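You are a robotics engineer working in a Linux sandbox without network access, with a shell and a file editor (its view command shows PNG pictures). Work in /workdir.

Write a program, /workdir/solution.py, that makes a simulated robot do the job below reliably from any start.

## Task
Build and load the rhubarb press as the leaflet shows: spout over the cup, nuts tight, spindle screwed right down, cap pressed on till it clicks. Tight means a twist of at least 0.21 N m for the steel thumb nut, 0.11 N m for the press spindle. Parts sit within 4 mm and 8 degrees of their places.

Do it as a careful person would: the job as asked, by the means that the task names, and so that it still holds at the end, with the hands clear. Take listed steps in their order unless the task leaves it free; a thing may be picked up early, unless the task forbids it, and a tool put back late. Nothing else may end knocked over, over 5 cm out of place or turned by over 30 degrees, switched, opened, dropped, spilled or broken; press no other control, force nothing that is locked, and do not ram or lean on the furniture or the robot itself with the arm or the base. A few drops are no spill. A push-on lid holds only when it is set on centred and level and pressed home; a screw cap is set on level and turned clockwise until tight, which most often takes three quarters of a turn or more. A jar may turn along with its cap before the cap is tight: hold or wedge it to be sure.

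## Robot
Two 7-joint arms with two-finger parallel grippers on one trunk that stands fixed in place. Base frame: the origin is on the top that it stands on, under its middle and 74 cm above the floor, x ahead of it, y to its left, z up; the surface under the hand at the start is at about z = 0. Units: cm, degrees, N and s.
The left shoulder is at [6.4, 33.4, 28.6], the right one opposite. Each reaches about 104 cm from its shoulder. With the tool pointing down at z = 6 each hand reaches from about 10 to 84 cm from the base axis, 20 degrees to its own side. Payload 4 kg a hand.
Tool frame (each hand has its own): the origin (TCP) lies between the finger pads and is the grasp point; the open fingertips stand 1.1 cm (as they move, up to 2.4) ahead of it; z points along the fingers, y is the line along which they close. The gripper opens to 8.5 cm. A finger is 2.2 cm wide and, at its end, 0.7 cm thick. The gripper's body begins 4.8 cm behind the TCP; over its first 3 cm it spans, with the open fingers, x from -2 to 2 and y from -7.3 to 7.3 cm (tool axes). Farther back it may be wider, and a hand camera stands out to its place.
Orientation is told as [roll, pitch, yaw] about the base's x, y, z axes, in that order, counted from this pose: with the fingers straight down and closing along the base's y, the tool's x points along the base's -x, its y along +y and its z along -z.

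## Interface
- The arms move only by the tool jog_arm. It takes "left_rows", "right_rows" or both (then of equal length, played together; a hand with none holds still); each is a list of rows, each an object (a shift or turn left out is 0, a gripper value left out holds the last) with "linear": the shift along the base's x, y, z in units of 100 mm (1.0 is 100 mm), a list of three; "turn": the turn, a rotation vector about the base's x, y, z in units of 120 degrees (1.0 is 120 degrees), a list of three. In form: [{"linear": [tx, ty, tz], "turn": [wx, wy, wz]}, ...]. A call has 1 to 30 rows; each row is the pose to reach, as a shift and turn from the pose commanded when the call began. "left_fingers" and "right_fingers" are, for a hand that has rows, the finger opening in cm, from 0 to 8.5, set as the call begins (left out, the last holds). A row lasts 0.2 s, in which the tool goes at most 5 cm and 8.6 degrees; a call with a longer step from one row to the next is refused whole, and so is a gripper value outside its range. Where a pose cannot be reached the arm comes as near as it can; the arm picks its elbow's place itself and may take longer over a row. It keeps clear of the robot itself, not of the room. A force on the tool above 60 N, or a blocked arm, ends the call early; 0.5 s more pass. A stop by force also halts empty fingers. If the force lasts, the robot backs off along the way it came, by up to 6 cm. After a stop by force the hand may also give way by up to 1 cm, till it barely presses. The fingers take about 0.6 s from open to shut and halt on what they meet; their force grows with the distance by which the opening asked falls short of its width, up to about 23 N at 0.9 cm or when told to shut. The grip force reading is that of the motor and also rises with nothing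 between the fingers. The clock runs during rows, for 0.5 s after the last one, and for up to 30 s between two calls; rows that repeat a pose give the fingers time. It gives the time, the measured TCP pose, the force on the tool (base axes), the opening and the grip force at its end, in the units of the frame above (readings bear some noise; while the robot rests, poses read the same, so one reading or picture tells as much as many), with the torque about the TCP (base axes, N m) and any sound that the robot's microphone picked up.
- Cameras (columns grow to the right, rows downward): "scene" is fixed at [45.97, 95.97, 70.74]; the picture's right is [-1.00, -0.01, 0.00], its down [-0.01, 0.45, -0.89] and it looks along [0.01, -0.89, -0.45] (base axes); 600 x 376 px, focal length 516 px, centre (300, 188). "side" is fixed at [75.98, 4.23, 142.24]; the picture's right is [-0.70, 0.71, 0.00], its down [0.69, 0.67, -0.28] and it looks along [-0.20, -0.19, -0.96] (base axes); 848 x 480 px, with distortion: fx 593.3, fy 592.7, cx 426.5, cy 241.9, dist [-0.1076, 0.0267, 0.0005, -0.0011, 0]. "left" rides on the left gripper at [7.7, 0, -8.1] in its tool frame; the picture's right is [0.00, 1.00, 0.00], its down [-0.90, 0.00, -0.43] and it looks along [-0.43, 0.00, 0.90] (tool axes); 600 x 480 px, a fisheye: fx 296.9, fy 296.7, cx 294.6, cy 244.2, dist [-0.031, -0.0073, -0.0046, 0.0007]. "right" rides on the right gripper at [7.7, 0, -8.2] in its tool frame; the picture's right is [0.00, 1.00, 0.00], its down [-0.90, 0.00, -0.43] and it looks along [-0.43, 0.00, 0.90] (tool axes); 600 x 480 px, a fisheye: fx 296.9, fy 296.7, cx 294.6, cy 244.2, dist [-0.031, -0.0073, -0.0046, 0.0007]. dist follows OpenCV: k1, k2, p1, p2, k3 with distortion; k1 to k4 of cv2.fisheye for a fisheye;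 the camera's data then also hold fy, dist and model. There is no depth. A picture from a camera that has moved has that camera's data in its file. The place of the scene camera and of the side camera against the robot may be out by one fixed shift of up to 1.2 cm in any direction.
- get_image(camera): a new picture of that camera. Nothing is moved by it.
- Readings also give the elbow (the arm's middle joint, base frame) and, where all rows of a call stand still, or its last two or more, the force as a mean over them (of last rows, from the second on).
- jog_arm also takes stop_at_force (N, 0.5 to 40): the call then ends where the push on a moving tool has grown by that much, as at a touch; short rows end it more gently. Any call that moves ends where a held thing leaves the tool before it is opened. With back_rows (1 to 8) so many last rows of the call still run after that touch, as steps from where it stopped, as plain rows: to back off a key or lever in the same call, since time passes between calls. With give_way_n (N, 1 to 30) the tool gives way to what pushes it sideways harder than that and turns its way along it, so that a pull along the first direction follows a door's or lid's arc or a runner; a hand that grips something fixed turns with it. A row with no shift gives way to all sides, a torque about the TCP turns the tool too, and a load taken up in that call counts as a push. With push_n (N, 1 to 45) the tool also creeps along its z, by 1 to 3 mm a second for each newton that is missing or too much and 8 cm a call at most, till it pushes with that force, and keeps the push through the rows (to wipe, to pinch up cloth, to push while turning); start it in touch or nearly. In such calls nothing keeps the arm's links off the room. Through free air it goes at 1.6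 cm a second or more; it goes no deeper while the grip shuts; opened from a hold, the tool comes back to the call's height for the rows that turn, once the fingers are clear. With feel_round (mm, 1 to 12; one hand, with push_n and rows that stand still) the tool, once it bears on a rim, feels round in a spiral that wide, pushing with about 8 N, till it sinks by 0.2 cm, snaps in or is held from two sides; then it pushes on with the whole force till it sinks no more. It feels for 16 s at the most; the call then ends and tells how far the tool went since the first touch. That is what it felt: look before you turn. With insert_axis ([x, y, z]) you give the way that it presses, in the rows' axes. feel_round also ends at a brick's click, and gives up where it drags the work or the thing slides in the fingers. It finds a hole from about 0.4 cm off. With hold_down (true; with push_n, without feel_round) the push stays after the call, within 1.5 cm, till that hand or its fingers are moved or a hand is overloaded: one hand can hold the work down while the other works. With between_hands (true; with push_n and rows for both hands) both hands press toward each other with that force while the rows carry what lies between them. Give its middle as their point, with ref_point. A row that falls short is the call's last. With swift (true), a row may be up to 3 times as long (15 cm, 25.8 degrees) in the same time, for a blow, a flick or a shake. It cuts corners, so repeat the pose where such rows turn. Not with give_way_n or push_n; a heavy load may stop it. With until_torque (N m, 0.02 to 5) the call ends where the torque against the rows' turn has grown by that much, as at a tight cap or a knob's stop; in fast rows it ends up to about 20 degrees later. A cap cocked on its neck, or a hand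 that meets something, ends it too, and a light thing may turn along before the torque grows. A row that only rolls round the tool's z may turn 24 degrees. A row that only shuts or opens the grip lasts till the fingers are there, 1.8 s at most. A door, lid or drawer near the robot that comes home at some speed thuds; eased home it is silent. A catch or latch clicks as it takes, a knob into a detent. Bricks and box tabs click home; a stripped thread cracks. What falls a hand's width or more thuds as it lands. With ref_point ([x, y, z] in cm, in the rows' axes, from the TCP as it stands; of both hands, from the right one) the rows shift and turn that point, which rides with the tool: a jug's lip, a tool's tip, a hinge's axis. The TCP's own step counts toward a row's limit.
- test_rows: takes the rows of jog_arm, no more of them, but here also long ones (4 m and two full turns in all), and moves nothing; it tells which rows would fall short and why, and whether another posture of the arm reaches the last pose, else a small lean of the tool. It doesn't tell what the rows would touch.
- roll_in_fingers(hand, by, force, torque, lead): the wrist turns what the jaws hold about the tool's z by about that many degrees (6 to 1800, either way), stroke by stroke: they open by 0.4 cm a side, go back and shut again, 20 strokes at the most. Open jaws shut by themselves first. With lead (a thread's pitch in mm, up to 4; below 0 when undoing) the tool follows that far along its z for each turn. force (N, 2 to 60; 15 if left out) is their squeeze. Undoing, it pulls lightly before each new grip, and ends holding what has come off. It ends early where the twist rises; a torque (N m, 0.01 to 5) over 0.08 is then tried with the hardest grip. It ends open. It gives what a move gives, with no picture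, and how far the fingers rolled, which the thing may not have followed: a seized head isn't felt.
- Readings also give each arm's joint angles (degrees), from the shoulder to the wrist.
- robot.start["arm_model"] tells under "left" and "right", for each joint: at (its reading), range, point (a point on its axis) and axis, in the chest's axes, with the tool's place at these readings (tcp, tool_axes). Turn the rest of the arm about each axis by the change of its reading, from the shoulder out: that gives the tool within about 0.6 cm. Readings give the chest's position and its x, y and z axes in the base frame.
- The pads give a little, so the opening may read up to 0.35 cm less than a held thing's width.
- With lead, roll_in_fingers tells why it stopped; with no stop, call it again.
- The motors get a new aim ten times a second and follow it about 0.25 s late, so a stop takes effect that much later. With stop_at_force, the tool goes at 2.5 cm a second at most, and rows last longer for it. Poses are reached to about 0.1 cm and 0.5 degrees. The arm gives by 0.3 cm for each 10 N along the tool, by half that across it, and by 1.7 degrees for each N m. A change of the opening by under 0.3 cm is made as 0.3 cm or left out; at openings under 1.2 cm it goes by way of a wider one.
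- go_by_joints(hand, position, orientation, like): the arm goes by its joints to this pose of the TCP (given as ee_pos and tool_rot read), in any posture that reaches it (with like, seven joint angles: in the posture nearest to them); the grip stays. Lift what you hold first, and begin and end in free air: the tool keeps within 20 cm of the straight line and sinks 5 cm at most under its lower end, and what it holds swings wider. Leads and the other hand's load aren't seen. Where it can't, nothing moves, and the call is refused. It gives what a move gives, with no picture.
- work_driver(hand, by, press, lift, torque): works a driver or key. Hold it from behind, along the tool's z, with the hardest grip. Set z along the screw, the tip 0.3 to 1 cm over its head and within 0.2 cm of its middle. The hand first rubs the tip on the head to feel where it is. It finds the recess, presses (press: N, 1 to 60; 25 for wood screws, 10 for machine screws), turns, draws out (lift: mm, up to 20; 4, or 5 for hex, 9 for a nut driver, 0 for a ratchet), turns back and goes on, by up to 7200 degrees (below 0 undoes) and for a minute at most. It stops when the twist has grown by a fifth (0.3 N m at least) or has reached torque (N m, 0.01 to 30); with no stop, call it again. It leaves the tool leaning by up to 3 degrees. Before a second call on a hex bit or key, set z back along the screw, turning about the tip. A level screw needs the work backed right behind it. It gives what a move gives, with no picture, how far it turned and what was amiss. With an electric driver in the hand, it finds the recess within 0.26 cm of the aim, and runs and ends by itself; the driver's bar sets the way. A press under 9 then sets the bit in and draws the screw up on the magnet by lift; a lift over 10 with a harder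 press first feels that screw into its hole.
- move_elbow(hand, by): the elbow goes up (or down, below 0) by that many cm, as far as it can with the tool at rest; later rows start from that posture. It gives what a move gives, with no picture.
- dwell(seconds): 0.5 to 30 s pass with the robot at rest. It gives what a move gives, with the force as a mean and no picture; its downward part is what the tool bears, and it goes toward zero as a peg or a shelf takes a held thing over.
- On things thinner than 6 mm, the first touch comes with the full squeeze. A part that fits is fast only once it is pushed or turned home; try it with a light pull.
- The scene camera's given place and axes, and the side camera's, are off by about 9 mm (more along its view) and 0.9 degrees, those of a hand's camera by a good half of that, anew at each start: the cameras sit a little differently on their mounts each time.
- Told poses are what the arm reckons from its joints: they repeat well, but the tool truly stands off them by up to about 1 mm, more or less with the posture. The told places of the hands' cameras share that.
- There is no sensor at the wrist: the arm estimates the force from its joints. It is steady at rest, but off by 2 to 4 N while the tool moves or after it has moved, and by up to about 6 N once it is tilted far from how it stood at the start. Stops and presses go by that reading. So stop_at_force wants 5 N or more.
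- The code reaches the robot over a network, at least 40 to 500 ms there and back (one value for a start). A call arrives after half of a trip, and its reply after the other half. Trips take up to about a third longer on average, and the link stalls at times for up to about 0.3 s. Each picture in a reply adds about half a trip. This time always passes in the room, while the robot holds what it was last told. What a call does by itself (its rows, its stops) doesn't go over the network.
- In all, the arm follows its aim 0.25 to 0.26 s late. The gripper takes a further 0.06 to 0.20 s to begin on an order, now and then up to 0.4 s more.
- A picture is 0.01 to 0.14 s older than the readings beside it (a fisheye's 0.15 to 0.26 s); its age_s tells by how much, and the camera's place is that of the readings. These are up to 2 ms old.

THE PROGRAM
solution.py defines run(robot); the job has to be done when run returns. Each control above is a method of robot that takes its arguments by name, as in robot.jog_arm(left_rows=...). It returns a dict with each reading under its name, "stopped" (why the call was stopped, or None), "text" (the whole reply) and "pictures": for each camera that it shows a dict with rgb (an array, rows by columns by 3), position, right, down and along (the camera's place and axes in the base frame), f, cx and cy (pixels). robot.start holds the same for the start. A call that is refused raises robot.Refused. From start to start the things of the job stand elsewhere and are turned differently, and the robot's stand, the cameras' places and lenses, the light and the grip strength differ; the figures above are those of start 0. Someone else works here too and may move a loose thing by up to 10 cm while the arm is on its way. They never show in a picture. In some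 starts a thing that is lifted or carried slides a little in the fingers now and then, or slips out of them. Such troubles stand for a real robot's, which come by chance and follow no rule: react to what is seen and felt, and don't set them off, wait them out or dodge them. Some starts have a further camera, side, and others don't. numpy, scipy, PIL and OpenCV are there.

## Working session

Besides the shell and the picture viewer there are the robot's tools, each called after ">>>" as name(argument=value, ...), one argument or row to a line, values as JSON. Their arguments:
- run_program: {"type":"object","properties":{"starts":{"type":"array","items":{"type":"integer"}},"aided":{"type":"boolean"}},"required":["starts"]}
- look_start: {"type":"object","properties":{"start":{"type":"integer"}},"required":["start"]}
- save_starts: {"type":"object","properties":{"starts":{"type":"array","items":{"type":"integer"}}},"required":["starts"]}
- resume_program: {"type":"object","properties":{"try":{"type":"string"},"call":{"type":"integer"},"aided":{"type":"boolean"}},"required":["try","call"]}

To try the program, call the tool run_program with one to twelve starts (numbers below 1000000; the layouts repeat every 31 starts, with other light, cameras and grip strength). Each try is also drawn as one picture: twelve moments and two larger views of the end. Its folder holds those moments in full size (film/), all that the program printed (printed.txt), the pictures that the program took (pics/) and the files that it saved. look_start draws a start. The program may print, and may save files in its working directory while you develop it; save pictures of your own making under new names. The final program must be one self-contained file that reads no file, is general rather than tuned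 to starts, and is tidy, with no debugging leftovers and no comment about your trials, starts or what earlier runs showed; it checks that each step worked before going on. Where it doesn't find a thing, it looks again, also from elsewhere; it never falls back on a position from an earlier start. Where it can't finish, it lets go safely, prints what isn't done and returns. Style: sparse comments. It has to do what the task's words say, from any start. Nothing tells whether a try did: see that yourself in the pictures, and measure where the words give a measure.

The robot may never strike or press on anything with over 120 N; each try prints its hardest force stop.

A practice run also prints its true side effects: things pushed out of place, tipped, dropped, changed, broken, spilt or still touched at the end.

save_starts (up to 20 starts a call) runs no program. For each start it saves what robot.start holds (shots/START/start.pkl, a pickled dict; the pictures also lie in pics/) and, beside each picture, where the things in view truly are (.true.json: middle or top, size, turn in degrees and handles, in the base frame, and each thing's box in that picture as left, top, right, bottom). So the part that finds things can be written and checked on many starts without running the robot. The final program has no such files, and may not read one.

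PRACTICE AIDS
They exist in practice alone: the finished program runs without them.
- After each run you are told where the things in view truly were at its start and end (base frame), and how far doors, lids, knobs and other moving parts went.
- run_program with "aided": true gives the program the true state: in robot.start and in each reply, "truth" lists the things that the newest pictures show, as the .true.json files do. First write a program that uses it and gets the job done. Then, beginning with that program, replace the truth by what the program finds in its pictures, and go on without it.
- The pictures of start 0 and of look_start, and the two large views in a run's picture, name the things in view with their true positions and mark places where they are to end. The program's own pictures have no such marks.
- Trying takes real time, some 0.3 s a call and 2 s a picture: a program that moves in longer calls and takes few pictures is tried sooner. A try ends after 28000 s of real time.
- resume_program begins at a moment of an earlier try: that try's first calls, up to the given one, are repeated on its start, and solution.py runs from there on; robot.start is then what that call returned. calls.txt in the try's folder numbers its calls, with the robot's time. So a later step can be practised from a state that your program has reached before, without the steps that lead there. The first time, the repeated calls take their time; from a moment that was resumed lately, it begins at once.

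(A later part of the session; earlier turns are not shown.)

```bash
cd /workdir; cat src/j_eye.py src/g_world.py
```

```text
# ---------------------------------------------------------------- looking about

class Scout:
    """Moves a hand's camera about and keeps the world up to date."""

    def __init__(self, robot):
        self.robot, self.world = robot, World()
        readings = dict(robot.start)
        self.hands = [Hand(robot, side, self.world, readings) for side in ("left", "right")]
        self.hand = self.main = None
        self.astray, self.doubts = {}, collections.Counter()

    def use(self, hand):
        if hand is not self.hand:
            for other in self.hands:
                if other is not hand and other.side not in self.world.parked:
                    other.park()
            self.world.parked.pop(hand.side, None)
            self.hand = hand

    def look_at(self, place, earlier=(), distance=43.0, pitches=(25, 10, -8)):
        """A list with one view from above a place, turned well away from the earlier ones, or with none."""
        hand = self.hand
        ways = [(yaw, pitch, distance + more) for yaw in ROUND for pitch in pitches for more in (0, 6)
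                if all(abs(wrap(yaw - heading(-view.tool[:3, 0]))) >= 80 for view in earlier)]
        costs = np.array([16 * pitches.index(pitch) + 3 * (far - distance) for _, pitch, far in ways])
        return [] if hand.visit([hand.looking(place, *way) for way in ways], costs) is None else [hand.look()]

    def look_round(self, place, count, *how):
        views = []
        for _ in range(count):
            views += self.look_at(place, views, *how)
        return views

    def roll_round(self):
        """Views of the base from close above, between which only the wrist rolls."""
        hand, views = self.hand, []
        above = self.world.poses["base"][:3, 3] + 24 * UP
        if hand.visit([tool_frame(above, yaw) for yaw in ROUND]) is not None:
            q = hand.joints
            for roll in np.array([120, 0, -120]) * math.copysign(1, q[6]):
                if hand.travel(np.r_[q[:6], roll]):
                    views.append(hand.look())
        return views

    def calibrate(self, views, rolled=()):
        hand, views = self.hand, [*views, *rolled]
        result = calibrate(self.world, views, hand.camera, hand.mount, rolled)
        note("calibrated", len(views), result and np.r_[result[0][:3, 3], Rotation.from_matrix(result[0][:3, :3]).as_rotvec()], result and result[1][:3, 3])
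        if result is None:
            return False
        hand.mount, base = result
        hand.calibrated = True
        self.world.put("base", base)
        for view in views:
            view.pose = view.told @ hand.mount
        return True

    def find_base(self):
        """Finds the base, and calibrates the nearer arm's camera on it; gives the views taken."""
        world, start = self.world, self.robot.start
        views = [View(picture, tool=reading_frame(start, name) if name in ("left", "right") else None, gap=8.5)
                 for name, picture in start["pictures"].items()]
        places = red_places(world, views)[:3] + [np.array([x, y, 0.0]) for y in (-40, 40, 0) for x in (45, 70)]
        for _ in range(10):
            place = places.pop(0) if places else None
            if place is None:
                break
            self.use(min(self.hands, key=lambda hand: np.linalg.norm(hand.arm.shoulder - place)))
            world.poses.clear()
            views = self.look_at(place)
            found = Chart(world, views, place, 30, 0.4).search("base") if views else []
            if found and found[0][0] > 0.25:
                world.poses["base"] = found[0][1]
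                for _ in range(2):
                    views += self.look_at(found[0][1][:3, 3], views)
                if len(views) > 1 and self.calibrate(views):
                    return views
                places.insert(0, found[0][1][:3, 3])
        raise Trouble("the press base is not to be found")

    def take_stock(self, views):
        """Finds all that the views show; gives points spread over the bench."""
        world = self.world
        for view in views:
            view.pose = view.told @ self.hand.mount
        world.poses = {"base": world.poses["base"]}
        chart = Chart(world, views, world.poses["base"][:2, 3], 62, 0.3)
        top = chart.bench()[1]
        for name in NAMES:
            pose = find(world, chart, name, ndimage.binary_dilation(top, iterations=10))
            if pose is not None:
                world.poses[name] = pose
        chart.layers.clear()
        map_clutter(world, views, [hand.arm.shoulder for hand in self.hands])
        for hand in self.hands:
            hand.arm.low[1] = -40
        return chart.cells[::20, ::20][ndimage.binary_erosion(top, iterations=30)[::20, ::20]]

    def survey(self):
        """Finds every part, looking more closely wherever one is, or may be, far from all views."""
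        world = self.world
        views = self.find_base()
        self.main = self.hand
        bench, tried = self.take_stock(views), [world.poses["base"][:3, 3]]
        self.calibrate(views, self.roll_round())
        for _ in range(5):
            missing = [name for name in NAMES if name not in world.poses and name not in ("leaflet", "holder")]
            wanted = np.array([pose[:3, 3] for name, pose in world.poses.items() if name != "leaflet"]) * [1, 1, 0]
            wanted = wanted[distances(wanted, tried).min(1) > 19]
            if missing and not len(wanted):
                wanted = bench[(distances(bench, tried).min(1) > 17) & ~world.hidden(views[0], bench)]
            note("survey", len(views), "missing", missing, "wanted", len(wanted))
            if not len(wanted):
                break
            for _ in range(3):
                if len(wanted):
                    near = distances(wanted, wanted) < 17
                    group = near[np.argmax(near.sum(1) - 0.1 * distances(wanted, tried[:1])[:, 0])]
                    tried.append(wanted[group].mean(0))
                    views += self.look_at(tried[-1], (), 41)
                    wanted = wanted[~group]
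            bench = self.take_stock(views)

    def check(self, name, views, least):
        """Whether a loose thing still stands where it was; None where the views can't tell."""
        pose, fit = fit_resting(self.world, name, self.world.poses[name], views, (8, 5, 3, 2, 1.5))
        if max(sight.share for sight in fit.sights) < 0.3:
            return None
        note("check", name, fit.support, pose[:2, 3] - self.world.poses[name][:2, 3])
        there = bool(fit.support > max(least - 0.08 * self.doubts[name], 0.2))
        if there:
            self.world.put(name, pose)
        return there

    def look_closely(self, name, place):
        """Whether a thing that can tumble lies at a place; notes how."""
        world, kind = self.world, kind_of(name)
        world.poses[name] = flat(*place[:2])
        views = self.look_round(np.r_[place[:2], 1.0], 3, 20, (-8, 5, 25))
        del world.poses[name]
        if views:
            pose, support = likeliest_rest(world, name, place, views)
            if support > 0.4 and not crowded(world, name, pose):
                world.poses[name] = pose
        return name in world.poses

    def search(self, name, last, views=()):
        """Looks for a thing in ever wider circles round its last known pose."""
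        world, views, tried, pose = self.world, list(views), [], None
        place = middle_of(name, last)
        skip = [name, *world.built] if name == "base" else [name]
        for count, distance, half in ((0, 0, 12), (1, 32, 16), (2, 36, 24), (3, 46, 45)):
            views += self.look_round(place * [1, 1, 0], count, distance)
            if not views:
                continue
            chart = Chart(world, views, place, half, 0.25, skip)
            pose = find(world, chart, name)
            note("search", name, len(views), pose is not None and middle_of(name, pose)[:2] - place[:2])
            in_holder = name == "spindle" and pose is not None and not on_its_side(pose)
            if pose is not None and (in_holder or kind_of(name) not in TILTS):
                break
            for spot in [*([] if pose is None else [middle_of(name, pose)]), *chart.blots(name)] if kind_of(name) in TILTS else ():
                if all(np.linalg.norm((spot - other)[:2]) > 1.5 for other in tried):
                    tried.append(spot)
                    if self.look_closely(name, spot):
                        return
        if pose is None:
            raise Trouble(f"the {name} is not to be found")
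        world.put(name, pose)
# ---------------------------------------------------------------- the room and paths through it

TALLEST, GRAIN = 27.0, 0.75


def kind_of(name):
    return name.rstrip("0123456789")


def depth_within(sides, points):
    """How far points lie within a convex outline, given as rows of a normal and an offset."""
    return -(points[..., :2] @ sides[:, :2].T + sides[:, 2]).max(-1)


class World:
    """Where things are, and how much room there is among them."""

    def __init__(self):
        self.poses = {}
        self.fixtures = [Shape([tube(4.8, 0, 6), box(8.5, 3.8, 4, 14, x=-2.5), box(5, 2.3, 12, 100, x=-3)])]
        self.parked, self.built = {}, []
        self.gaps, self.corner = None, None
        self.walls = self.edges = np.array([[0, 0, -1e3]])
        self.free = np.zeros((0, 4))

    def put(self, name, pose):
        """Notes where a thing is; what is built on the base goes along with it."""
        for rider in self.built if name == "base" else ():
            self.poses[rider] = pose @ inv(self.poses["base"]) @ self.poses[rider]
        self.poses[name] = pose

    def clutter(self, points):
        """Distance to whatever is not part of the job."""
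        if self.gaps is None:
            return points[..., 2] - TALLEST
        x, y, z = np.moveaxis((points - self.corner) / GRAIN, -1, 0)
        return ndimage.map_coordinates(self.gaps, [y, x, z], order=1, mode="nearest")

    def things(self, skip=(), also=()):
        return [(SHAPES[kind_of(name)], pose) for name, pose in [*self.poses.items(), *also] if name not in skip]

    def clearance(self, points, radii, skip=(), sunk=0.0, most=4.0):
        """Least distance to anything, for each row of balls."""
        room = np.minimum(points[..., 2] + sunk, most + radii)
        room = np.minimum(room, self.clutter(points))
        room = np.minimum(room, depth_within(self.walls, points))
        for shape, pose in self.things(skip) + [(shape, np.eye(4)) for shape in [*self.fixtures, *self.parked.values()]]:
            near = np.linalg.norm(points - apply(pose, shape.middle), axis=-1) < shape.reach + most + radii
            if near.any():
                local = apply(inv(pose), points[near])
                room[near] = np.minimum(room[near], shape.distance(local))
        return (room - radii).min(-1)

    def hidden(self, view, points, skip=(), grow=0.08):
        """Which points the fingers or other things hide from a view."""
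        eye, hidden = view.pose[:3, 3], np.zeros(len(points), bool)
        rays = unit(points - eye)
        fingers = [] if view.tool is None else [(finger_shape(view.gap), view.tool)]
        for shape, pose in self.things(skip, view.load.items()) + fingers:
            toward = apply(pose, shape.middle) - eye
            near = toward @ toward - (rays @ toward) ** 2 < (shape.reach + 2 * grow) ** 2
            if near.any():
                back = inv(pose)
                hidden[near] |= shape.hides(apply(back, eye), apply(back, points[near] - 3 * grow * rays[near]), grow)
        return hidden


def carry(poses, points):
    return np.einsum("nij,mj->nmi", poses[:, :3, :3], points) + poses[:, None, :3, 3]


def link_clearance(arm, world, q, balls):
    """Room between the arm's links and the things or its own hand."""
    tools, joints, _ = arm.chain(q)
    t = np.linspace(0, 1, 7)[None, :, None]
    upper, fore = (joints[:, i:i + 1] + t * (joints[:, i + 2:i + 3] - joints[:, i:i + 1]) for i in (1, 3))
    links = np.hstack([upper[:, 3:], fore])
    bulky = balls[balls[:, 3] > 0.8]
    own = np.linalg.norm(carry(tools, bulky[:, :3])[:, :, None] - upper[:, None, :5], axis=-1) - bulky[:, 3:] - 5.0
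    return np.minimum(world.clearance(links, np.full(links.shape[1], 5.0)), own.min((1, 2)))


def plan_path(arm, world, balls, start, goal, margin=2.0):
    """Clear ways from one posture to another, as lists of postures, the cheapest first."""
    def room(q):
        return np.minimum(world.clearance(carry(arm.chain(q)[0], balls[:, :3]), balls[:, 3]), link_clearance(arm, world, q, balls))

    known = {}

    def clear(a, b):
        key = (a.tobytes(), b.tobytes())
        if key not in known:
            ends = arm.chain([a, b])[0]
            n = 3 + int(np.abs(a - b).max() / 6 + np.linalg.norm(ends[0, :3, 3] - ends[1, :3, 3]) / 1.5)
            r = room(np.linspace(a, b, n))
            wanted = np.full(n, margin)
            for end, posture in ((0, start), (-1, goal)):
                if (a, b)[end] is posture:
                    wanted = np.minimum(wanted, r[end] - 0.1 + 0.4 * np.abs(np.linspace(0, 1, n) + end) * margin)
            known[key] = bool((r >= wanted).all())
        return known[key]

    def above(q):
        T = arm.chain(q)[0][0]
        w = T[:3, 3] - arm.wrist * T[:3, 2] - arm.shoulder
        inward = unit([w[0], w[1], 0]) * np.clip((50 - math.hypot(w[0], w[1])) / 30, -0.7, 0.7)
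        lifts = [(dz, pull) for dz in (3, 7, 12, 18, 26) for pull in (0, 1)]
        goals = np.array([shifted(T, dz * (UP + pull * inward)) for dz, pull in lifts])
        found, ok = arm.refine(np.tile(q, (len(goals), 1)), goals, np.array([1, 1, 0, 1, 1, 1, 1.0]), 15)
        ok &= (arm.slack(found) > 0.3) & (np.abs(found - q).max(1) < 70)
        return [(0, q)] + [(dz + pull, f) for (dz, pull), f, good in zip(lifts, found, ok) if good]

    ends = []
    for (_, a), (_, b) in sorted(itertools.product(above(start), above(goal)), key=lambda ab: ab[0][0] + ab[1][0]):
        if (a is start or clear(start, a)) and (b is goal or clear(b, goal)):
            ends.append((a, b))
            if clear(a, b):
                yield [q for q in (a, b) if q is not start and q is not goal] + [goal]
    random = np.random.default_rng(0)
    for a, b in ends[::max(len(ends) // 12, 1)]:
        detours = a + random.random((40, 1)) * (b - a) + random.normal(size=(40, 7)) * [15, 10, 5, 15, 5, 15, 60]
        for via in detours[(room(detours) > margin) & (arm.slack(detours) > 0.5)][:12]:
            if clear(a, via) and clear(via, b):
                yield [q for q in (a, via, b) if q is not start and q is not goal] + [goal]


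def map_walls(world, bench, shoulders):
    """Walls may rise wherever the bench ends, but not where the leaflet's reader would stand."""
    inside = [bench[:, :2], *(ring(20, 0)[:, :2] + shoulder[:2] for shoulder in shoulders)]
    for name, pose in world.poses.items():
        if name == "leaflet":
            front = pose[:2, 1] * np.sign(pose[:2, 1] @ (world.poses["base"] - pose)[:2, 3])
            inside.append(bench[:, :2] + 35 * front)
        else:
            inside.append(ring(12, 0)[:, :2] + pose[:2, 3])
    corners = cv2.approxPolyDP(cv2.convexHull(np.float32(np.vstack(inside))), 1.5, True)
    world.walls, world.edges = ConvexHull(corners[:, 0]).equations, ConvexHull(bench[:, :2]).equations


def map_clutter(world, views, shoulders):
    """Bounds the height of whatever else stands about, and notes where the bench is bare."""
    chart = Chart(world, views, world.poses["base"][:2, 3], 72, GRAIN)
    top = chart.bench()[1]
    map_walls(world, chart.cells[top], shoulders)

    def sees_bench(points):
        seen, bare = np.zeros((2, len(points)), bool)
        for view in views:
            pixels = view.project(points)
            shown = view.inside(pixels) & ~world.hidden(view, points, grow=0.5)
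            seen |= shown
            bare |= shown & (likeness(view.sample(pixels, view.tones), "bench") > 0.5)
        return seen, bare

    seen, bare = np.zeros((2, *top.shape), bool)
    seen[top], bare[top] = sees_bench(chart.cells[top])
    known = np.zeros(top.shape, np.uint8)
    for name, pose in world.poses.items():
        cv2.fillConvexPoly(known, np.int32(np.round((footprint(name, pose) - chart.cells[0, 0, :2]) / chart.step)), 1)
    known = ndimage.binary_dilation(known, iterations=2)
    for shape in world.fixtures:
        known |= shape.distance(chart.cells.reshape(-1, 3) + 5 * UP).reshape(top.shape) < 4
    other = ndimage.binary_opening(ndimage.binary_erosion(top, iterations=2) & seen & ~bare & ~known, np.ones((2, 2)))
    heights = np.interp(ndimage.distance_transform_edt(~top) * chart.step, [8, 9, 30, 31], [0, 6, 6, TALLEST])
    for z in np.arange(0.5, TALLEST, 1.5):
        heights[other] = z + 1.5
        if other.any():
            other[other] = ~sees_bench(chart.cells[other] + UP * (z + 1.5))[1]
    levels = np.arange(0, 36, chart.step)
    world.gaps = np.float32(ndimage.distance_transform_edt(heights[..., None] <= levels) * chart.step - 0.6)
    world.corner = chart.cells[0, 0]
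    room = ndimage.distance_transform_edt(top & (heights == 0) & (bare | known)) * chart.step
    world.free = np.dstack([chart.cells, room])[::4, ::4].reshape(-1, 4)
```

```bash
cd /workdir; ls runs | tail -20; cat dev/go.sh dev/release.sh dev/log.sh dev/brief.sh dev/lib.py dev/m.py dev/tr.py dev/sub.py; ls dev
```

```text
046_start57
047_start38
048_start62
048_start66
048_start70
048_start74
048_start89
048_start90
049_start63
049_start64
049_start65
049_start67
049_start68
049_start86
050_start71
050_start72
050_start73
050_start75
050_start76
050_start77
#!/bin/bash
# go.sh [run call [redo]]
cd /workdir; if [ -n "$1" ]; then echo "RESUME=('$1',$2); REDO='$3'" > /tmp/res.py; else echo > /tmp/res.py; fi
dev/build.sh dev/full.py /tmp/res.py
#!/bin/bash
# the self-contained program: the sources without their note(...) lines
cd /workdir; python3 - <<'PY'
import glob,re
fs=sorted(glob.glob('src/[a-x]_*.py'))
s='\n\n\n'.join(open(f).read().strip() for f in fs)+'\n'
s=''.join(l for l in s.splitlines(True) if not re.match(r'\s*note\(',l))
assert 'note(' not in s
open('solution.py','w').write(s)
PY
python3 -m py_compile solution.py && wc -l solution.py; python3 -m pyflakes solution.py 2>/dev/null
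#!/bin/bash
# log.sh run [exclude-regex] [from-line]
grep -v -E "${2:-check|anchor|jog_arm -> $}" /workdir/runs/$1/log.txt | sed -E 's/ +/ /g; s/-0\.( |\])/0\1/g; s/([ \[-])0\.([0-9])/\1.\2/g; s/ 0\. / 0 /g;s/ 0\. / 0 /g; s/stopped in row/row/; s/ \((right|left) hand\)//' | tail -n +${3:-1} | cut -c1-${4:-160}
#!/bin/bash
for r in /workdir/runs/$1*; do r=$(basename $r); echo "== $r"; /workdir/dev/log.sh $r 'check|anchor|jog_arm -> $|#[0-9]+ load|#[0-9]+ seat|lowered|gripped|: force$|MARK|\] ways|inspect|roll_in|calibrated|measure |rolled|wanted|heard: snap' 1 ${2:-170} | awk '{k=$0; sub(/^[^ ]* /,"",k); if (!(k in s)) print; s[k]=1}'; done
import sys,pickle,time,glob,json
sys.path.insert(0,'/workdir/dev')
from pk import *
for _f in sorted(glob.glob('/workdir/src/[a-x]_*.py')): exec(compile(open(_f).read(),_f,'exec'))
np.set_printoptions(precision=2,suppress=True,linewidth=170)

KIND={'press base':'base','juice cup':'cup','juice strainer':'strainer','juice pan':'pan','press basket':'basket','rhubarb pulp bag':'bag','drain disc':'disc','press plate':'plate','press beam':'beam','press handle':'handle','steel thumb nut':'nut','press spindle':'spindle','spindle cap':'cap','rhubarb press leaflet':'leaflet'}
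def true_poses(things):
    out={}
    for t in things:
        k=KIND.get(t['name'])
        if k is None: continue
        c=np.array(t['centre']); R=rot('z',t['yaw'])
        if k=='base': T=frame(c+R@[0,3.5,-9.2],R)
        elif k=='pan': T=frame(c+R@[0,1.35,-1.1],R)
        elif k=='leaflet': T=frame(c+R@[0,-9.65,-13.3],R)
        elif k=='spindle':
            T=frame(c,R); T=T@flat(0,0,-3.85) if t['tilt']<20 else T
        else: T=frame(c-[0,0,t['size'][2]/2],R)
        if k in('bag','nut'): k+='2' if k+'1' in out else '1'
        out[k]=T
    return out
def start_truth(s):
    th={}
    for f in sorted(glob.glob(f'/workdir/shots/{s%31}/pics/*.true.json')):
        for t in json.load(open(f))['things']: th[(t['name'],tuple(t['centre']))]=t
    return list(th.values())
def draw_fit(fit,size=400,maxn=8,out=None,pad=10):
    ims=[]
    for s in fit.sights[:maxn]:
        if len(s.points)<3: continue
        px=s.pixels(fit.x); c=(px.min(0)+px.max(0))/2; rr=(px.max(0)-px.min(0)).max()/2+pad; sc=size/2/rr
        im=crop((255*(s.view.rgb/255)**.7).astype(np.uint8),c,rr,sc); im=cv2.resize(im,(size,size))
        for q,m,k in zip((px-c+rr)*sc,s.misses(fit.x),s.contrast):
            cv2.circle(im,(int(round(q[0])),int(round(q[1]))),1,(0,255,255) if abs(m)<.7 and k>.02 else (255,255,0) if k>.02 else (255,0,255),-1)
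        ims.append(im)
    if out: montage(ims,min(len(ims),1600//size),out)
    return ims
def survey(s,run=None):
    f=sorted(glob.glob(f'/workdir/runs/*_start{s}/survey.pkl'))[-1]
    L=pickle.load(open(f,'rb'))
    return [View(e['pic'],tool=e['tool'],gap=round(e['gap'],2)) for e in L],L
def gam(rgb): return (255*np.clip(rgb/255,0,1)**.7).astype(np.uint8)
def vec(T): return np.r_[T[:3,3],Rotation.from_matrix(T[:3,:3]).as_rotvec(degrees=True)]
def calibrated(s):
    V,L=survey(s); P=true_poses(start_truth(s)); W=World()
    st=pickle.load(open(f'/workdir/shots/{s%31}/start.pkl','rb')); side=L[0]['side']; cam=inv(reading_frame(st,side))@View(st['pictures'][side]).told
    W.poses['base']=Chart(W,V[:1],P['base'][:2,3],22,.4).search('base')[0][1]
    M,W.poses['base']=calibrate(W,V,cam,np.eye(4))
    for v in V: v.pose=v.told@M
    return V,W,P
def note(*a): print(*a)
class FakeRobot:
    def __init__(s,k): s.start=pickle.load(open(f'/workdir/shots/{k%31}/start.pkl','rb'))
def run_views(run):
    L=pickle.load(open(f'/workdir/runs/{run}/views.pkl','rb'))
    return [View(e['pic'],e['mount'],e['tool'],round(e['gap'],2),{e['load']:e['tool']@e['seat']} if e['load'] else {}) for e in L],L
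def world_of(e):
    W=World(); W.poses=dict(e['poses']); W.built=list(e['built']); return W
def zoom(v,p,r,size=400):
    c=v.project(p); rr=r*v.f[0]/np.linalg.norm(p-v.pose[:3,3]); return cv2.resize(crop(gam(v.rgb),c,rr,size/2/rr),(size,size)),(lambda P:(v.project(P)-c+rr)*size/2/rr)
def job_at(run,call):
    import types
    g=globals(); keep=g['note']; exec(open('/workdir/dev/z_dev.py').read(),g); g['note']=lambda *a,**k:print(*map(fmt,a))
    d=pickle.load(open(f'/workdir/runs/{run}/state{call}.pkl','rb')); d['world']['gaps']=np.float32(d['world']['gaps'])
    r=types.SimpleNamespace(start=pickle.load(open(f'/workdir/runs/{run}/start.pkl','rb')),Refused=KeyError)
    job=Job(r); restore(job,d); job.hand.reply.update(d['reply']); return job
def height_map(W,out='/workdir/pics/m1.png'):
    h=(W.gaps<0).sum(2)*GRAIN; im=cv2.applyColorMap(np.uint8(np.clip(h*9,0,255)),cv2.COLORMAP_VIRIDIS); im=cv2.resize(im,None,fx=4,fy=4,interpolation=0)
    px=lambda p:np.int32((p-W.corner[:2])/GRAIN*4)
    for n,T in W.poses.items(): cv2.polylines(im,[px(footprint(n,T)[:,0])],True,(255,255,255))
    for p in ((6.4,33.4),(6.4,-33.4),(0,0)): cv2.circle(im,tuple(map(int,px(np.array(p)))),25,(0,0,255))
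    if getattr(W,'walls',None) is not None:
        g=np.dstack(np.meshgrid(*[np.arange(len(im))/4*GRAIN]*2))+W.corner[:2]; im[(g@W.walls[:,:2].T+W.walls[:,2]).max(-1)>0]//=2
    cv2.imwrite(out,im[::-1]); return im[::-1,:,::-1]
import sys,cv2
sys.path.insert(0,'/workdir/dev')
from pk import *
# m.py run cols box(x0,y0,x1,y1 or -) scale n...
run,cols,box,sc=sys.argv[1],int(sys.argv[2]),sys.argv[3],float(sys.argv[4]); ims=[]
for n in sys.argv[5:]:
    im=cv2.imread(f'/workdir/runs/{run}/fit{int(n):03d}.jpg')[:,:,::-1]
    if box!='-': x0,y0,x1,y1=map(int,box.split(',')); im=im[y0:y1,x0:x1]
    ims.append(cv2.resize(im,None,fx=sc,fy=sc,interpolation=cv2.INTER_AREA))
montage(ims,cols,'/workdir/pics/m1.png',sys.argv[5:])
# tr.py run name from to : truth of a thing in pictures, and a montage
exec(open('/workdir/dev/lib.py').read())
run,name,a,b=sys.argv[1],sys.argv[2],int(sys.argv[3]),int(sys.argv[4]); V,L=run_views(run); last=None
for i in range(a-1,min(b,len(L))):
    s=[(t['centre'],t['tilt']) for t in L[i]['truth'] or () if KIND.get(t['name'])==name]
    if s!=last: print(i+1,s)
    last=s
if len(sys.argv)>5: montage([gam(V[int(i)-1].rgb) for i in sys.argv[5:]],3,'/workdir/pics/m1.png',sys.argv[5:])
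import glob
def sub(f,a,b):
    f=glob.glob(f'/workdir/src/{f}_*.py')[0] if len(f)==1 else f
    s=open(f).read(); assert a in s,(f,a); open(f,'w').write(s.replace(a,b,1))
def subr(f,a,z,b):
    "replace from marker a up to (not including) marker z"
    f=glob.glob(f'/workdir/src/{f}_*.py')[0] if len(f)==1 else f
    s=open(f).read(); i=s.index(a); j=len(s) if z is None else s.index(z,i+1); open(f,'w').write(s[:i]+b+s[j:])
bags.py
base0.py
brief.sh
build.sh
ct.npy
d2.py
drop.py
dry.py
dryall.sh
ex1.py
ex_base.py
ex_survey.py
final.py
fs.py
full.py
go.sh
held.py
insp.py
land.py
lib.py
log.sh
m.py
meas.py
mont.py
mount0.npy
mount1.npy
near.py
pk.py
release.sh
replay.py
sp.py
sub.py
surv.py
t1.py
tr.py
tum.py
tum2.py
why.py
z_dev.py
```

```bash
cd /workdir; cat dev/z_dev.py dev/full.py dev/build.sh; ls runs/050_start75 | grep -v fit | tr '\n' ' '; echo; dev/log.sh 050_start75 'check|anchor|jog_arm -> $' | tail -75 | cut -c1-170
```

```text
import pickle, traceback, time, sys, os
np.set_printoptions(precision=2, suppress=True, linewidth=200)
DEV = dict(calls=0, n=0, job=None, log=[], truth={}, t0=time.time())
RESUME = REDO = None
KIND={'press base':'base','juice cup':'cup','juice strainer':'strainer','juice pan':'pan','press basket':'basket','rhubarb pulp bag':'bag','drain disc':'disc','press plate':'plate','press beam':'beam','press handle':'handle','steel thumb nut':'nut','press spindle':'spindle','spindle cap':'cap'}
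def fmt(a):
    if isinstance(a,(float,np.floating)): return f'{a:.2f}'
    if isinstance(a,np.ndarray) and a.ndim==0: return fmt(a.item())
    if isinstance(a,np.ndarray) and a.shape==(6,): return str(np.r_[a[:3],np.degrees(a[3:])])
    return str(a)
def note(*a, dev=None):
    tag=''
    if dev is not None:
        view,fit=dev; s=fit.sights[0]; DEV['n']+=1; tag=f"#{DEV['n']}"
        im=(255*(view.rgb/255)**.7).astype(np.uint8); im=cv2.resize(im,None,fx=2,fy=2,interpolation=cv2.INTER_CUBIC)
        for s in fit.sights:
          if s.view is view and len(s.points):
            for q,m,k in zip(s.pixels(fit.x)*2+.5,s.misses(fit.x),s.contrast):
                cv2.circle(im,(int(round(q[0])),int(round(q[1]))),1,(0,255,255) if abs(m)<.7 and k>.02 else (255,255,0) if k>.02 else (255,0,255),-1)
        cv2.imwrite(f"fit{DEV['n']:03d}.jpg",im[:,:,::-1])
    with open('log.txt','a') as f: print(f"[{DEV['calls']}|p{len(DEV['log'])}]{tag}",*map(fmt,a),file=f)
def state(job):
    w=job.world
    d=dict(world={k:v for k,v in w.__dict__.items() if k not in('fixtures','parked')},parked={k:[s.pose for s in v.solids] for k,v in w.parked.items()},
      hands=[{k:v for k,v in h.__dict__.items() if k not in('robot','world','arm','reply','hold')} for h in job.hands],hand=job.hand.side,
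      job={k:v for k,v in job.__dict__.items() if k not in('robot','world','hands','hand','main')},main=job.main.side)
    return copy.deepcopy(d)
def restore(job,d):
    job.world.__dict__.update(d['world']); job.__dict__.update(d['job'])
    job.world.parked={k:Shape([Solid(p,(6,6,6),0.0) for p in v]) for k,v in d['parked'].items()}
    for h,v in zip(job.hands,d['hands']): h.__dict__.update(v); h.arm.low[1]=-40
    job.main=[h for h in job.hands if h.side==d.get('main',d['hand'])][0]
    job.hand=[h for h in job.hands if h.side==d['hand']][0]
def mark(tag):
    note('MARK',tag,round(time.time()-DEV['t0']),'s')
    d=state(DEV['job']); d['reply']=dict(DEV['job'].hand.reply); d['reply'].pop('pictures',None)
    if d['world']['gaps'] is not None: d['world']['gaps']=np.float16(d['world']['gaps'])
    pickle.dump(d,open(f"state{DEV['calls']}.pkl",'wb'))
class Proxy:
    def __init__(s,robot): s.robot=robot; s.start=robot.start; s.Refused=robot.Refused
    def __getattr__(s,name):
        def call(**k):
            DEV['calls']+=1
            try: r=getattr(s.robot,name)(**k)
            except s.Refused as e: DEV['calls']-=1; note('refused',name,e); raise
            if name=='get_image':
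                j=DEV['job']; h=j.hand
                if 'truth' in r: DEV['truth']=r['truth']
                DEV['log'].append(dict(pic={a:b for a,b in r['pictures'][k['camera']].items()},tool=h.pose,gap=h.gap,mount=h.mount,load=h.load,seat=h.seat,poses=dict(j.world.poses),built=list(j.world.built),truth=r.get('truth'),call=DEV['calls']))
            elif r.get('stopped') or name in('roll_in_fingers',) or 'push_n' in k or any(w in r['text'].lower() for w in('sound','heard','click','thud')):
                note(name,'->',' | '.join(l for l in r['text'].split('\n') if not l.startswith(('left_','right_','chest','clock','left j','right j'))).replace('; the commanded pose now lies on the row\'s line, as far along as the tool got','').replace('the force on the tool changed by as much as was asked','force'))
            return r
        return call
def begin(robot,resume=None):
    p=Proxy(robot)
    if resume:
        run_,call=resume
        d=pickle.load(open(f'/workdir/runs/{run_}/state{call}.pkl','rb')); d['world']['gaps']=np.float32(d['world']['gaps'])
        p.start=pickle.load(open(f'/workdir/runs/{run_}/start.pkl','rb')); DEV['calls']=call
    pickle.dump(p.start,open('start.pkl','wb')); DEV['t0']=time.time()
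    job=DEV['job']=Job(p)
    if resume: restore(job,d); job.hand.reply.update(d['reply'])
    return job
def guarded(f):
    def run(robot):
        try: f(robot)
        except Exception as e:
            tb=traceback.extract_tb(sys.exc_info()[2]); msg=f'EXC {e!r} '+' < '.join(f'{t.name}:{t.lineno}' for t in tb[::-1][:6]); print(msg); note(msg)
        pickle.dump(DEV['log'],open('views.pkl','wb'))
    return run

def truth(job,*kinds):
    job.hand.look(); B=inv(job.world.poses['base'])
    note('TRUTH',*[f"{KIND.get(t['name'])}{apply(B,t['centre'])} y{wrap(t['yaw']-yaw_of(inv(B))):.0f} t{t['tilt']}" for t in DEV['truth'] if KIND.get(t['name']) in kinds])
@guarded
def run(robot):
    job=begin(robot,RESUME); left=[n for n in PLACES if n not in job.world.built or n==REDO]
    try:
        if not RESUME: job.survey(); mark('survey')
        while left:
            job.fit(left[0]); mark(left.pop(0))
    except (Trouble, robot.Refused) as t: print(t); note('GAVE UP',t)
    job.withdraw()
    print("not done: " + ", ".join(left) if left else "the press is built and loaded")
#!/bin/bash
cd /workdir; python3 - "$@" <<'PY'
import sys,glob
fs=sorted(glob.glob('src/[a-x]_*.py'))+['dev/z_dev.py']+sys.argv[1:]
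open('solution.py','w').write('\n\n\n'.join(open(f).read().strip() for f in fs)+'\n')
PY
python3 -m py_compile solution.py
calls.txt film film.png log.txt pics printed.txt solution.py start.pkl state107.pkl state128.pkl state150.pkl state174.pkl state237.pkl state24.pkl state259.pkl state281.pkl state327.pkl state371.pkl state412.pkl state439.pkl state48.pkl state69.pkl views.pkl 
[501|p115] jog_arm -> row 8: force
[501|p115] lowered .85 [ 1.5 -.7 0 ]
[505|p115] jog_arm -> row 4: force
[505|p115] lowered .83 [1.9 .2 2.4]
[507|p115] jog_arm -> row 4: force
[507|p115] lowered .83 [ .8 -.4 2.7]
[511|p115] jog_arm -> row 4: force
[511|p115] lowered .84 [1.1 .5 4. ]
[514|p115] jog_arm -> row 4: force
[514|p115] lowered .84 [2.7 1.1 2.7]
[518|p115] jog_arm -> row 4: force
[518|p115] lowered .88 [ 2.6 -.5 2.7]
[521|p115] jog_arm -> row 5: force
[521|p115] lowered .87 [2.5 .5 3.3]
[524|p115] jog_arm -> row 4: force
[524|p115] lowered .90 [ 1.6 -.6 2.3]
[527|p115] jog_arm -> row 5: force
[527|p115] lowered .84 [2.3 .4 2.3]
[531|p115] jog_arm -> row 5: force
[531|p115] lowered .87 [ 1.1 -.8 4.2]
[534|p115] jog_arm -> row 5: force
[534|p115] lowered .86 [2.2 .6 3.7]
[538|p115] jog_arm -> row 4: force
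[538|p115] lowered .82 [ 1.6 -.6 2.7]
[540|p115] jog_arm -> row 5: force
[540|p115] lowered .81 [ 2. -1.4 2.7]
[540|p115] TROUBLE cap the cap stands .8 cm too high
[543|p116]#93 load cap .54 -.22 .76 [-.03 .01 -.2 -.03 5.73 0 ]
[546|p117]#95 load cap .81 -.01 .86 False
[548|p117] jog_arm -> row 5: force
[548|p117] lowered 1.05 [ 1.5 -.6 2.8]
[551|p117] jog_arm -> row 6: force
[551|p117] lowered .91 [ 1. -.6 2.9]
[555|p117] jog_arm -> row 4: force
[555|p117] lowered .91 [ 2.2 -.7 2.9]
[558|p117] jog_arm -> row 5: force
[558|p117] lowered .90 [2.1 .3 3.4]
[562|p117] jog_arm -> row 5: force
[562|p117] lowered .91 [.5 .3 2.5]
[565|p117] jog_arm -> row 5: force
[565|p117] lowered .91 [2.7 .4 2.7]
[569|p117] jog_arm -> row 4: force
[569|p117] lowered .93 [2.6 .2 3. ]
[572|p117] jog_arm -> row 5: force
[572|p117] lowered .92 [ .9 -.3 4. ]
[575|p117] jog_arm -> row 5: force
[575|p117] lowered .96 [ 1.4 -.3 3.7]
[578|p117] jog_arm -> row 5: force
[578|p117] lowered .92 [1.9 .1 2.7]
[582|p117] jog_arm -> row 5: force
[582|p117] lowered .92 [ 2.1 -.1 2.9]
[585|p117] jog_arm -> row 5: force
[585|p117] lowered .91 [2. 1.2 3.7]
[589|p117] jog_arm -> row 5: force
[589|p117] lowered .91 [ 2.4 -1.6 3.5]
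[592|p117] jog_arm -> row 5: force
[592|p117] lowered .88 [ 3.2 -.8 2.9]
[592|p117] TROUBLE cap the cap stands .9 cm too high
[593|p117] TROUBLE cap there is no room to put the cap down
[593|p117] TROUBLE cap there is no room to put the cap down
[593|p117] TROUBLE cap there is no room to put the cap down
[593|p117] TROUBLE cap there is no room to put the cap down
[593|p117] TROUBLE cap there is no room to put the cap down
[593|p117] TROUBLE cap there is no room to put the cap down
[593|p117] TROUBLE cap there is no room to put the cap down
[593|p117] TROUBLE cap there is no room to put the cap down
[593|p117] TROUBLE cap there is no room to put the cap down
[593|p117] TROUBLE cap there is no room to put the cap down
[593|p117] TROUBLE cap there is no room to put the cap down
[593|p117] TROUBLE cap there is no room to put the cap down
[593|p117] TROUBLE cap there is no room to put the cap down
[593|p117] TROUBLE cap there is no room to put the cap down
[593|p117] TROUBLE cap there is no room to put the cap down
[593|p117] GAVE UP the cap could not be fitted
[593|p117] EXC Trouble('there is no room to put the cap down') put_aside:1773 < withdraw:2090 < run:2195 < run:2176
```

```bash
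cd /workdir; dev/log.sh 050_start75 'anchor|jog_arm -> $' | awk '/MARK handle/{f=1} f' | head -32; python3 dev/tr.py 050_start75 cap 100 117 106 107 108 109 110 111 112 113 114
```

```text
[439|p100] MARK handle 869 s
[439|p100] ways cap (22, 0)
[443|p101] check cap .61 [ .01 -.05]
[443|p101] check holder .89 [-.02 -.02]
[446|p101] gripped cap 2.16 [1.9 .4 2.7]
[447|p102]#85 seat cap .57 [-.01 -.05 0 0 0 0 ]
[447|p102] inland cap 4.08 15.86
[450|p102] go_by_joints -> heard: thud | stopped: the held thing left the tool; the commanded pose is now the measured one
[450|p102] TROUBLE cap the cap slipped out of the fingers
[454|p103] search cap 1 False
[458|p105] search cap 3 [-23.53 -16.16]
[466|p108]#86 rests cap .76 {0: 2, 90: 87, 180: -11} 68 [ 25.33 -42.16 1.08]
[466|p108] ways cap None
[466|p108] stage right cap .90 [ 39.61 -47.12] 55.61 30.00
[469|p109] check cap .74 [-.04 -.04]
[472|p109] gripped cap 2.16 [ 2.3 -.2 2.2]
[473|p110]#87 seat cap .67 [-.16 -.07 -.02 0 0 0 ]
[478|p111]#88 load cap .75 -.30 .83 False
[480|p111] jog_arm -> row 7: force
[480|p111] lowered .38 [ .4 -.4 2.1]
[482|p111] ways cap (24, 0)
[485|p112] check cap .66 [ .08 -.16]
[488|p112] gripped cap 2.20 [.9 .4 3.3]
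[489|p113]#89 seat cap .45 [-.08 -.03 0 0 0 0 ]
[493|p114]#90 load cap .52 -.08 .79 [ .18 .02 -.38 .1 -.08 0 ]
[496|p115]#92 load cap .76 .01 .79 False
[498|p115] jog_arm -> row 5: force
[498|p115] lowered 1.05 [ 1.5 -.4 3.4]
[501|p115] jog_arm -> row 8: force
[501|p115] lowered .85 [ 1.5 -.7 0 ]
[505|p115] jog_arm -> row 4: force
[505|p115] lowered .83 [1.9 .2 2.4]
100 [([44.6, -0.8, 0.9], 0)]
102 [([44.5, -0.8, 0.9], 0)]
103 [([25.8, -41.9, 1.1], 87)]
110 [([25.8, -41.9, 1.1], 88)]
111 [([39.7, -47.2, 7.8], 178)]
112 [([39.7, -47.2, 0.9], 180)]
113 [([39.6, -47.2, 0.9], 179)]
114 [([51.5, -38.1, 25.4], 178)]
115 [([51.6, -38.2, 22.6], 179)]
116 [([51.6, -38.2, 25.2], 173)]
117 [([51.6, -38.2, 22.6], 178)]
```

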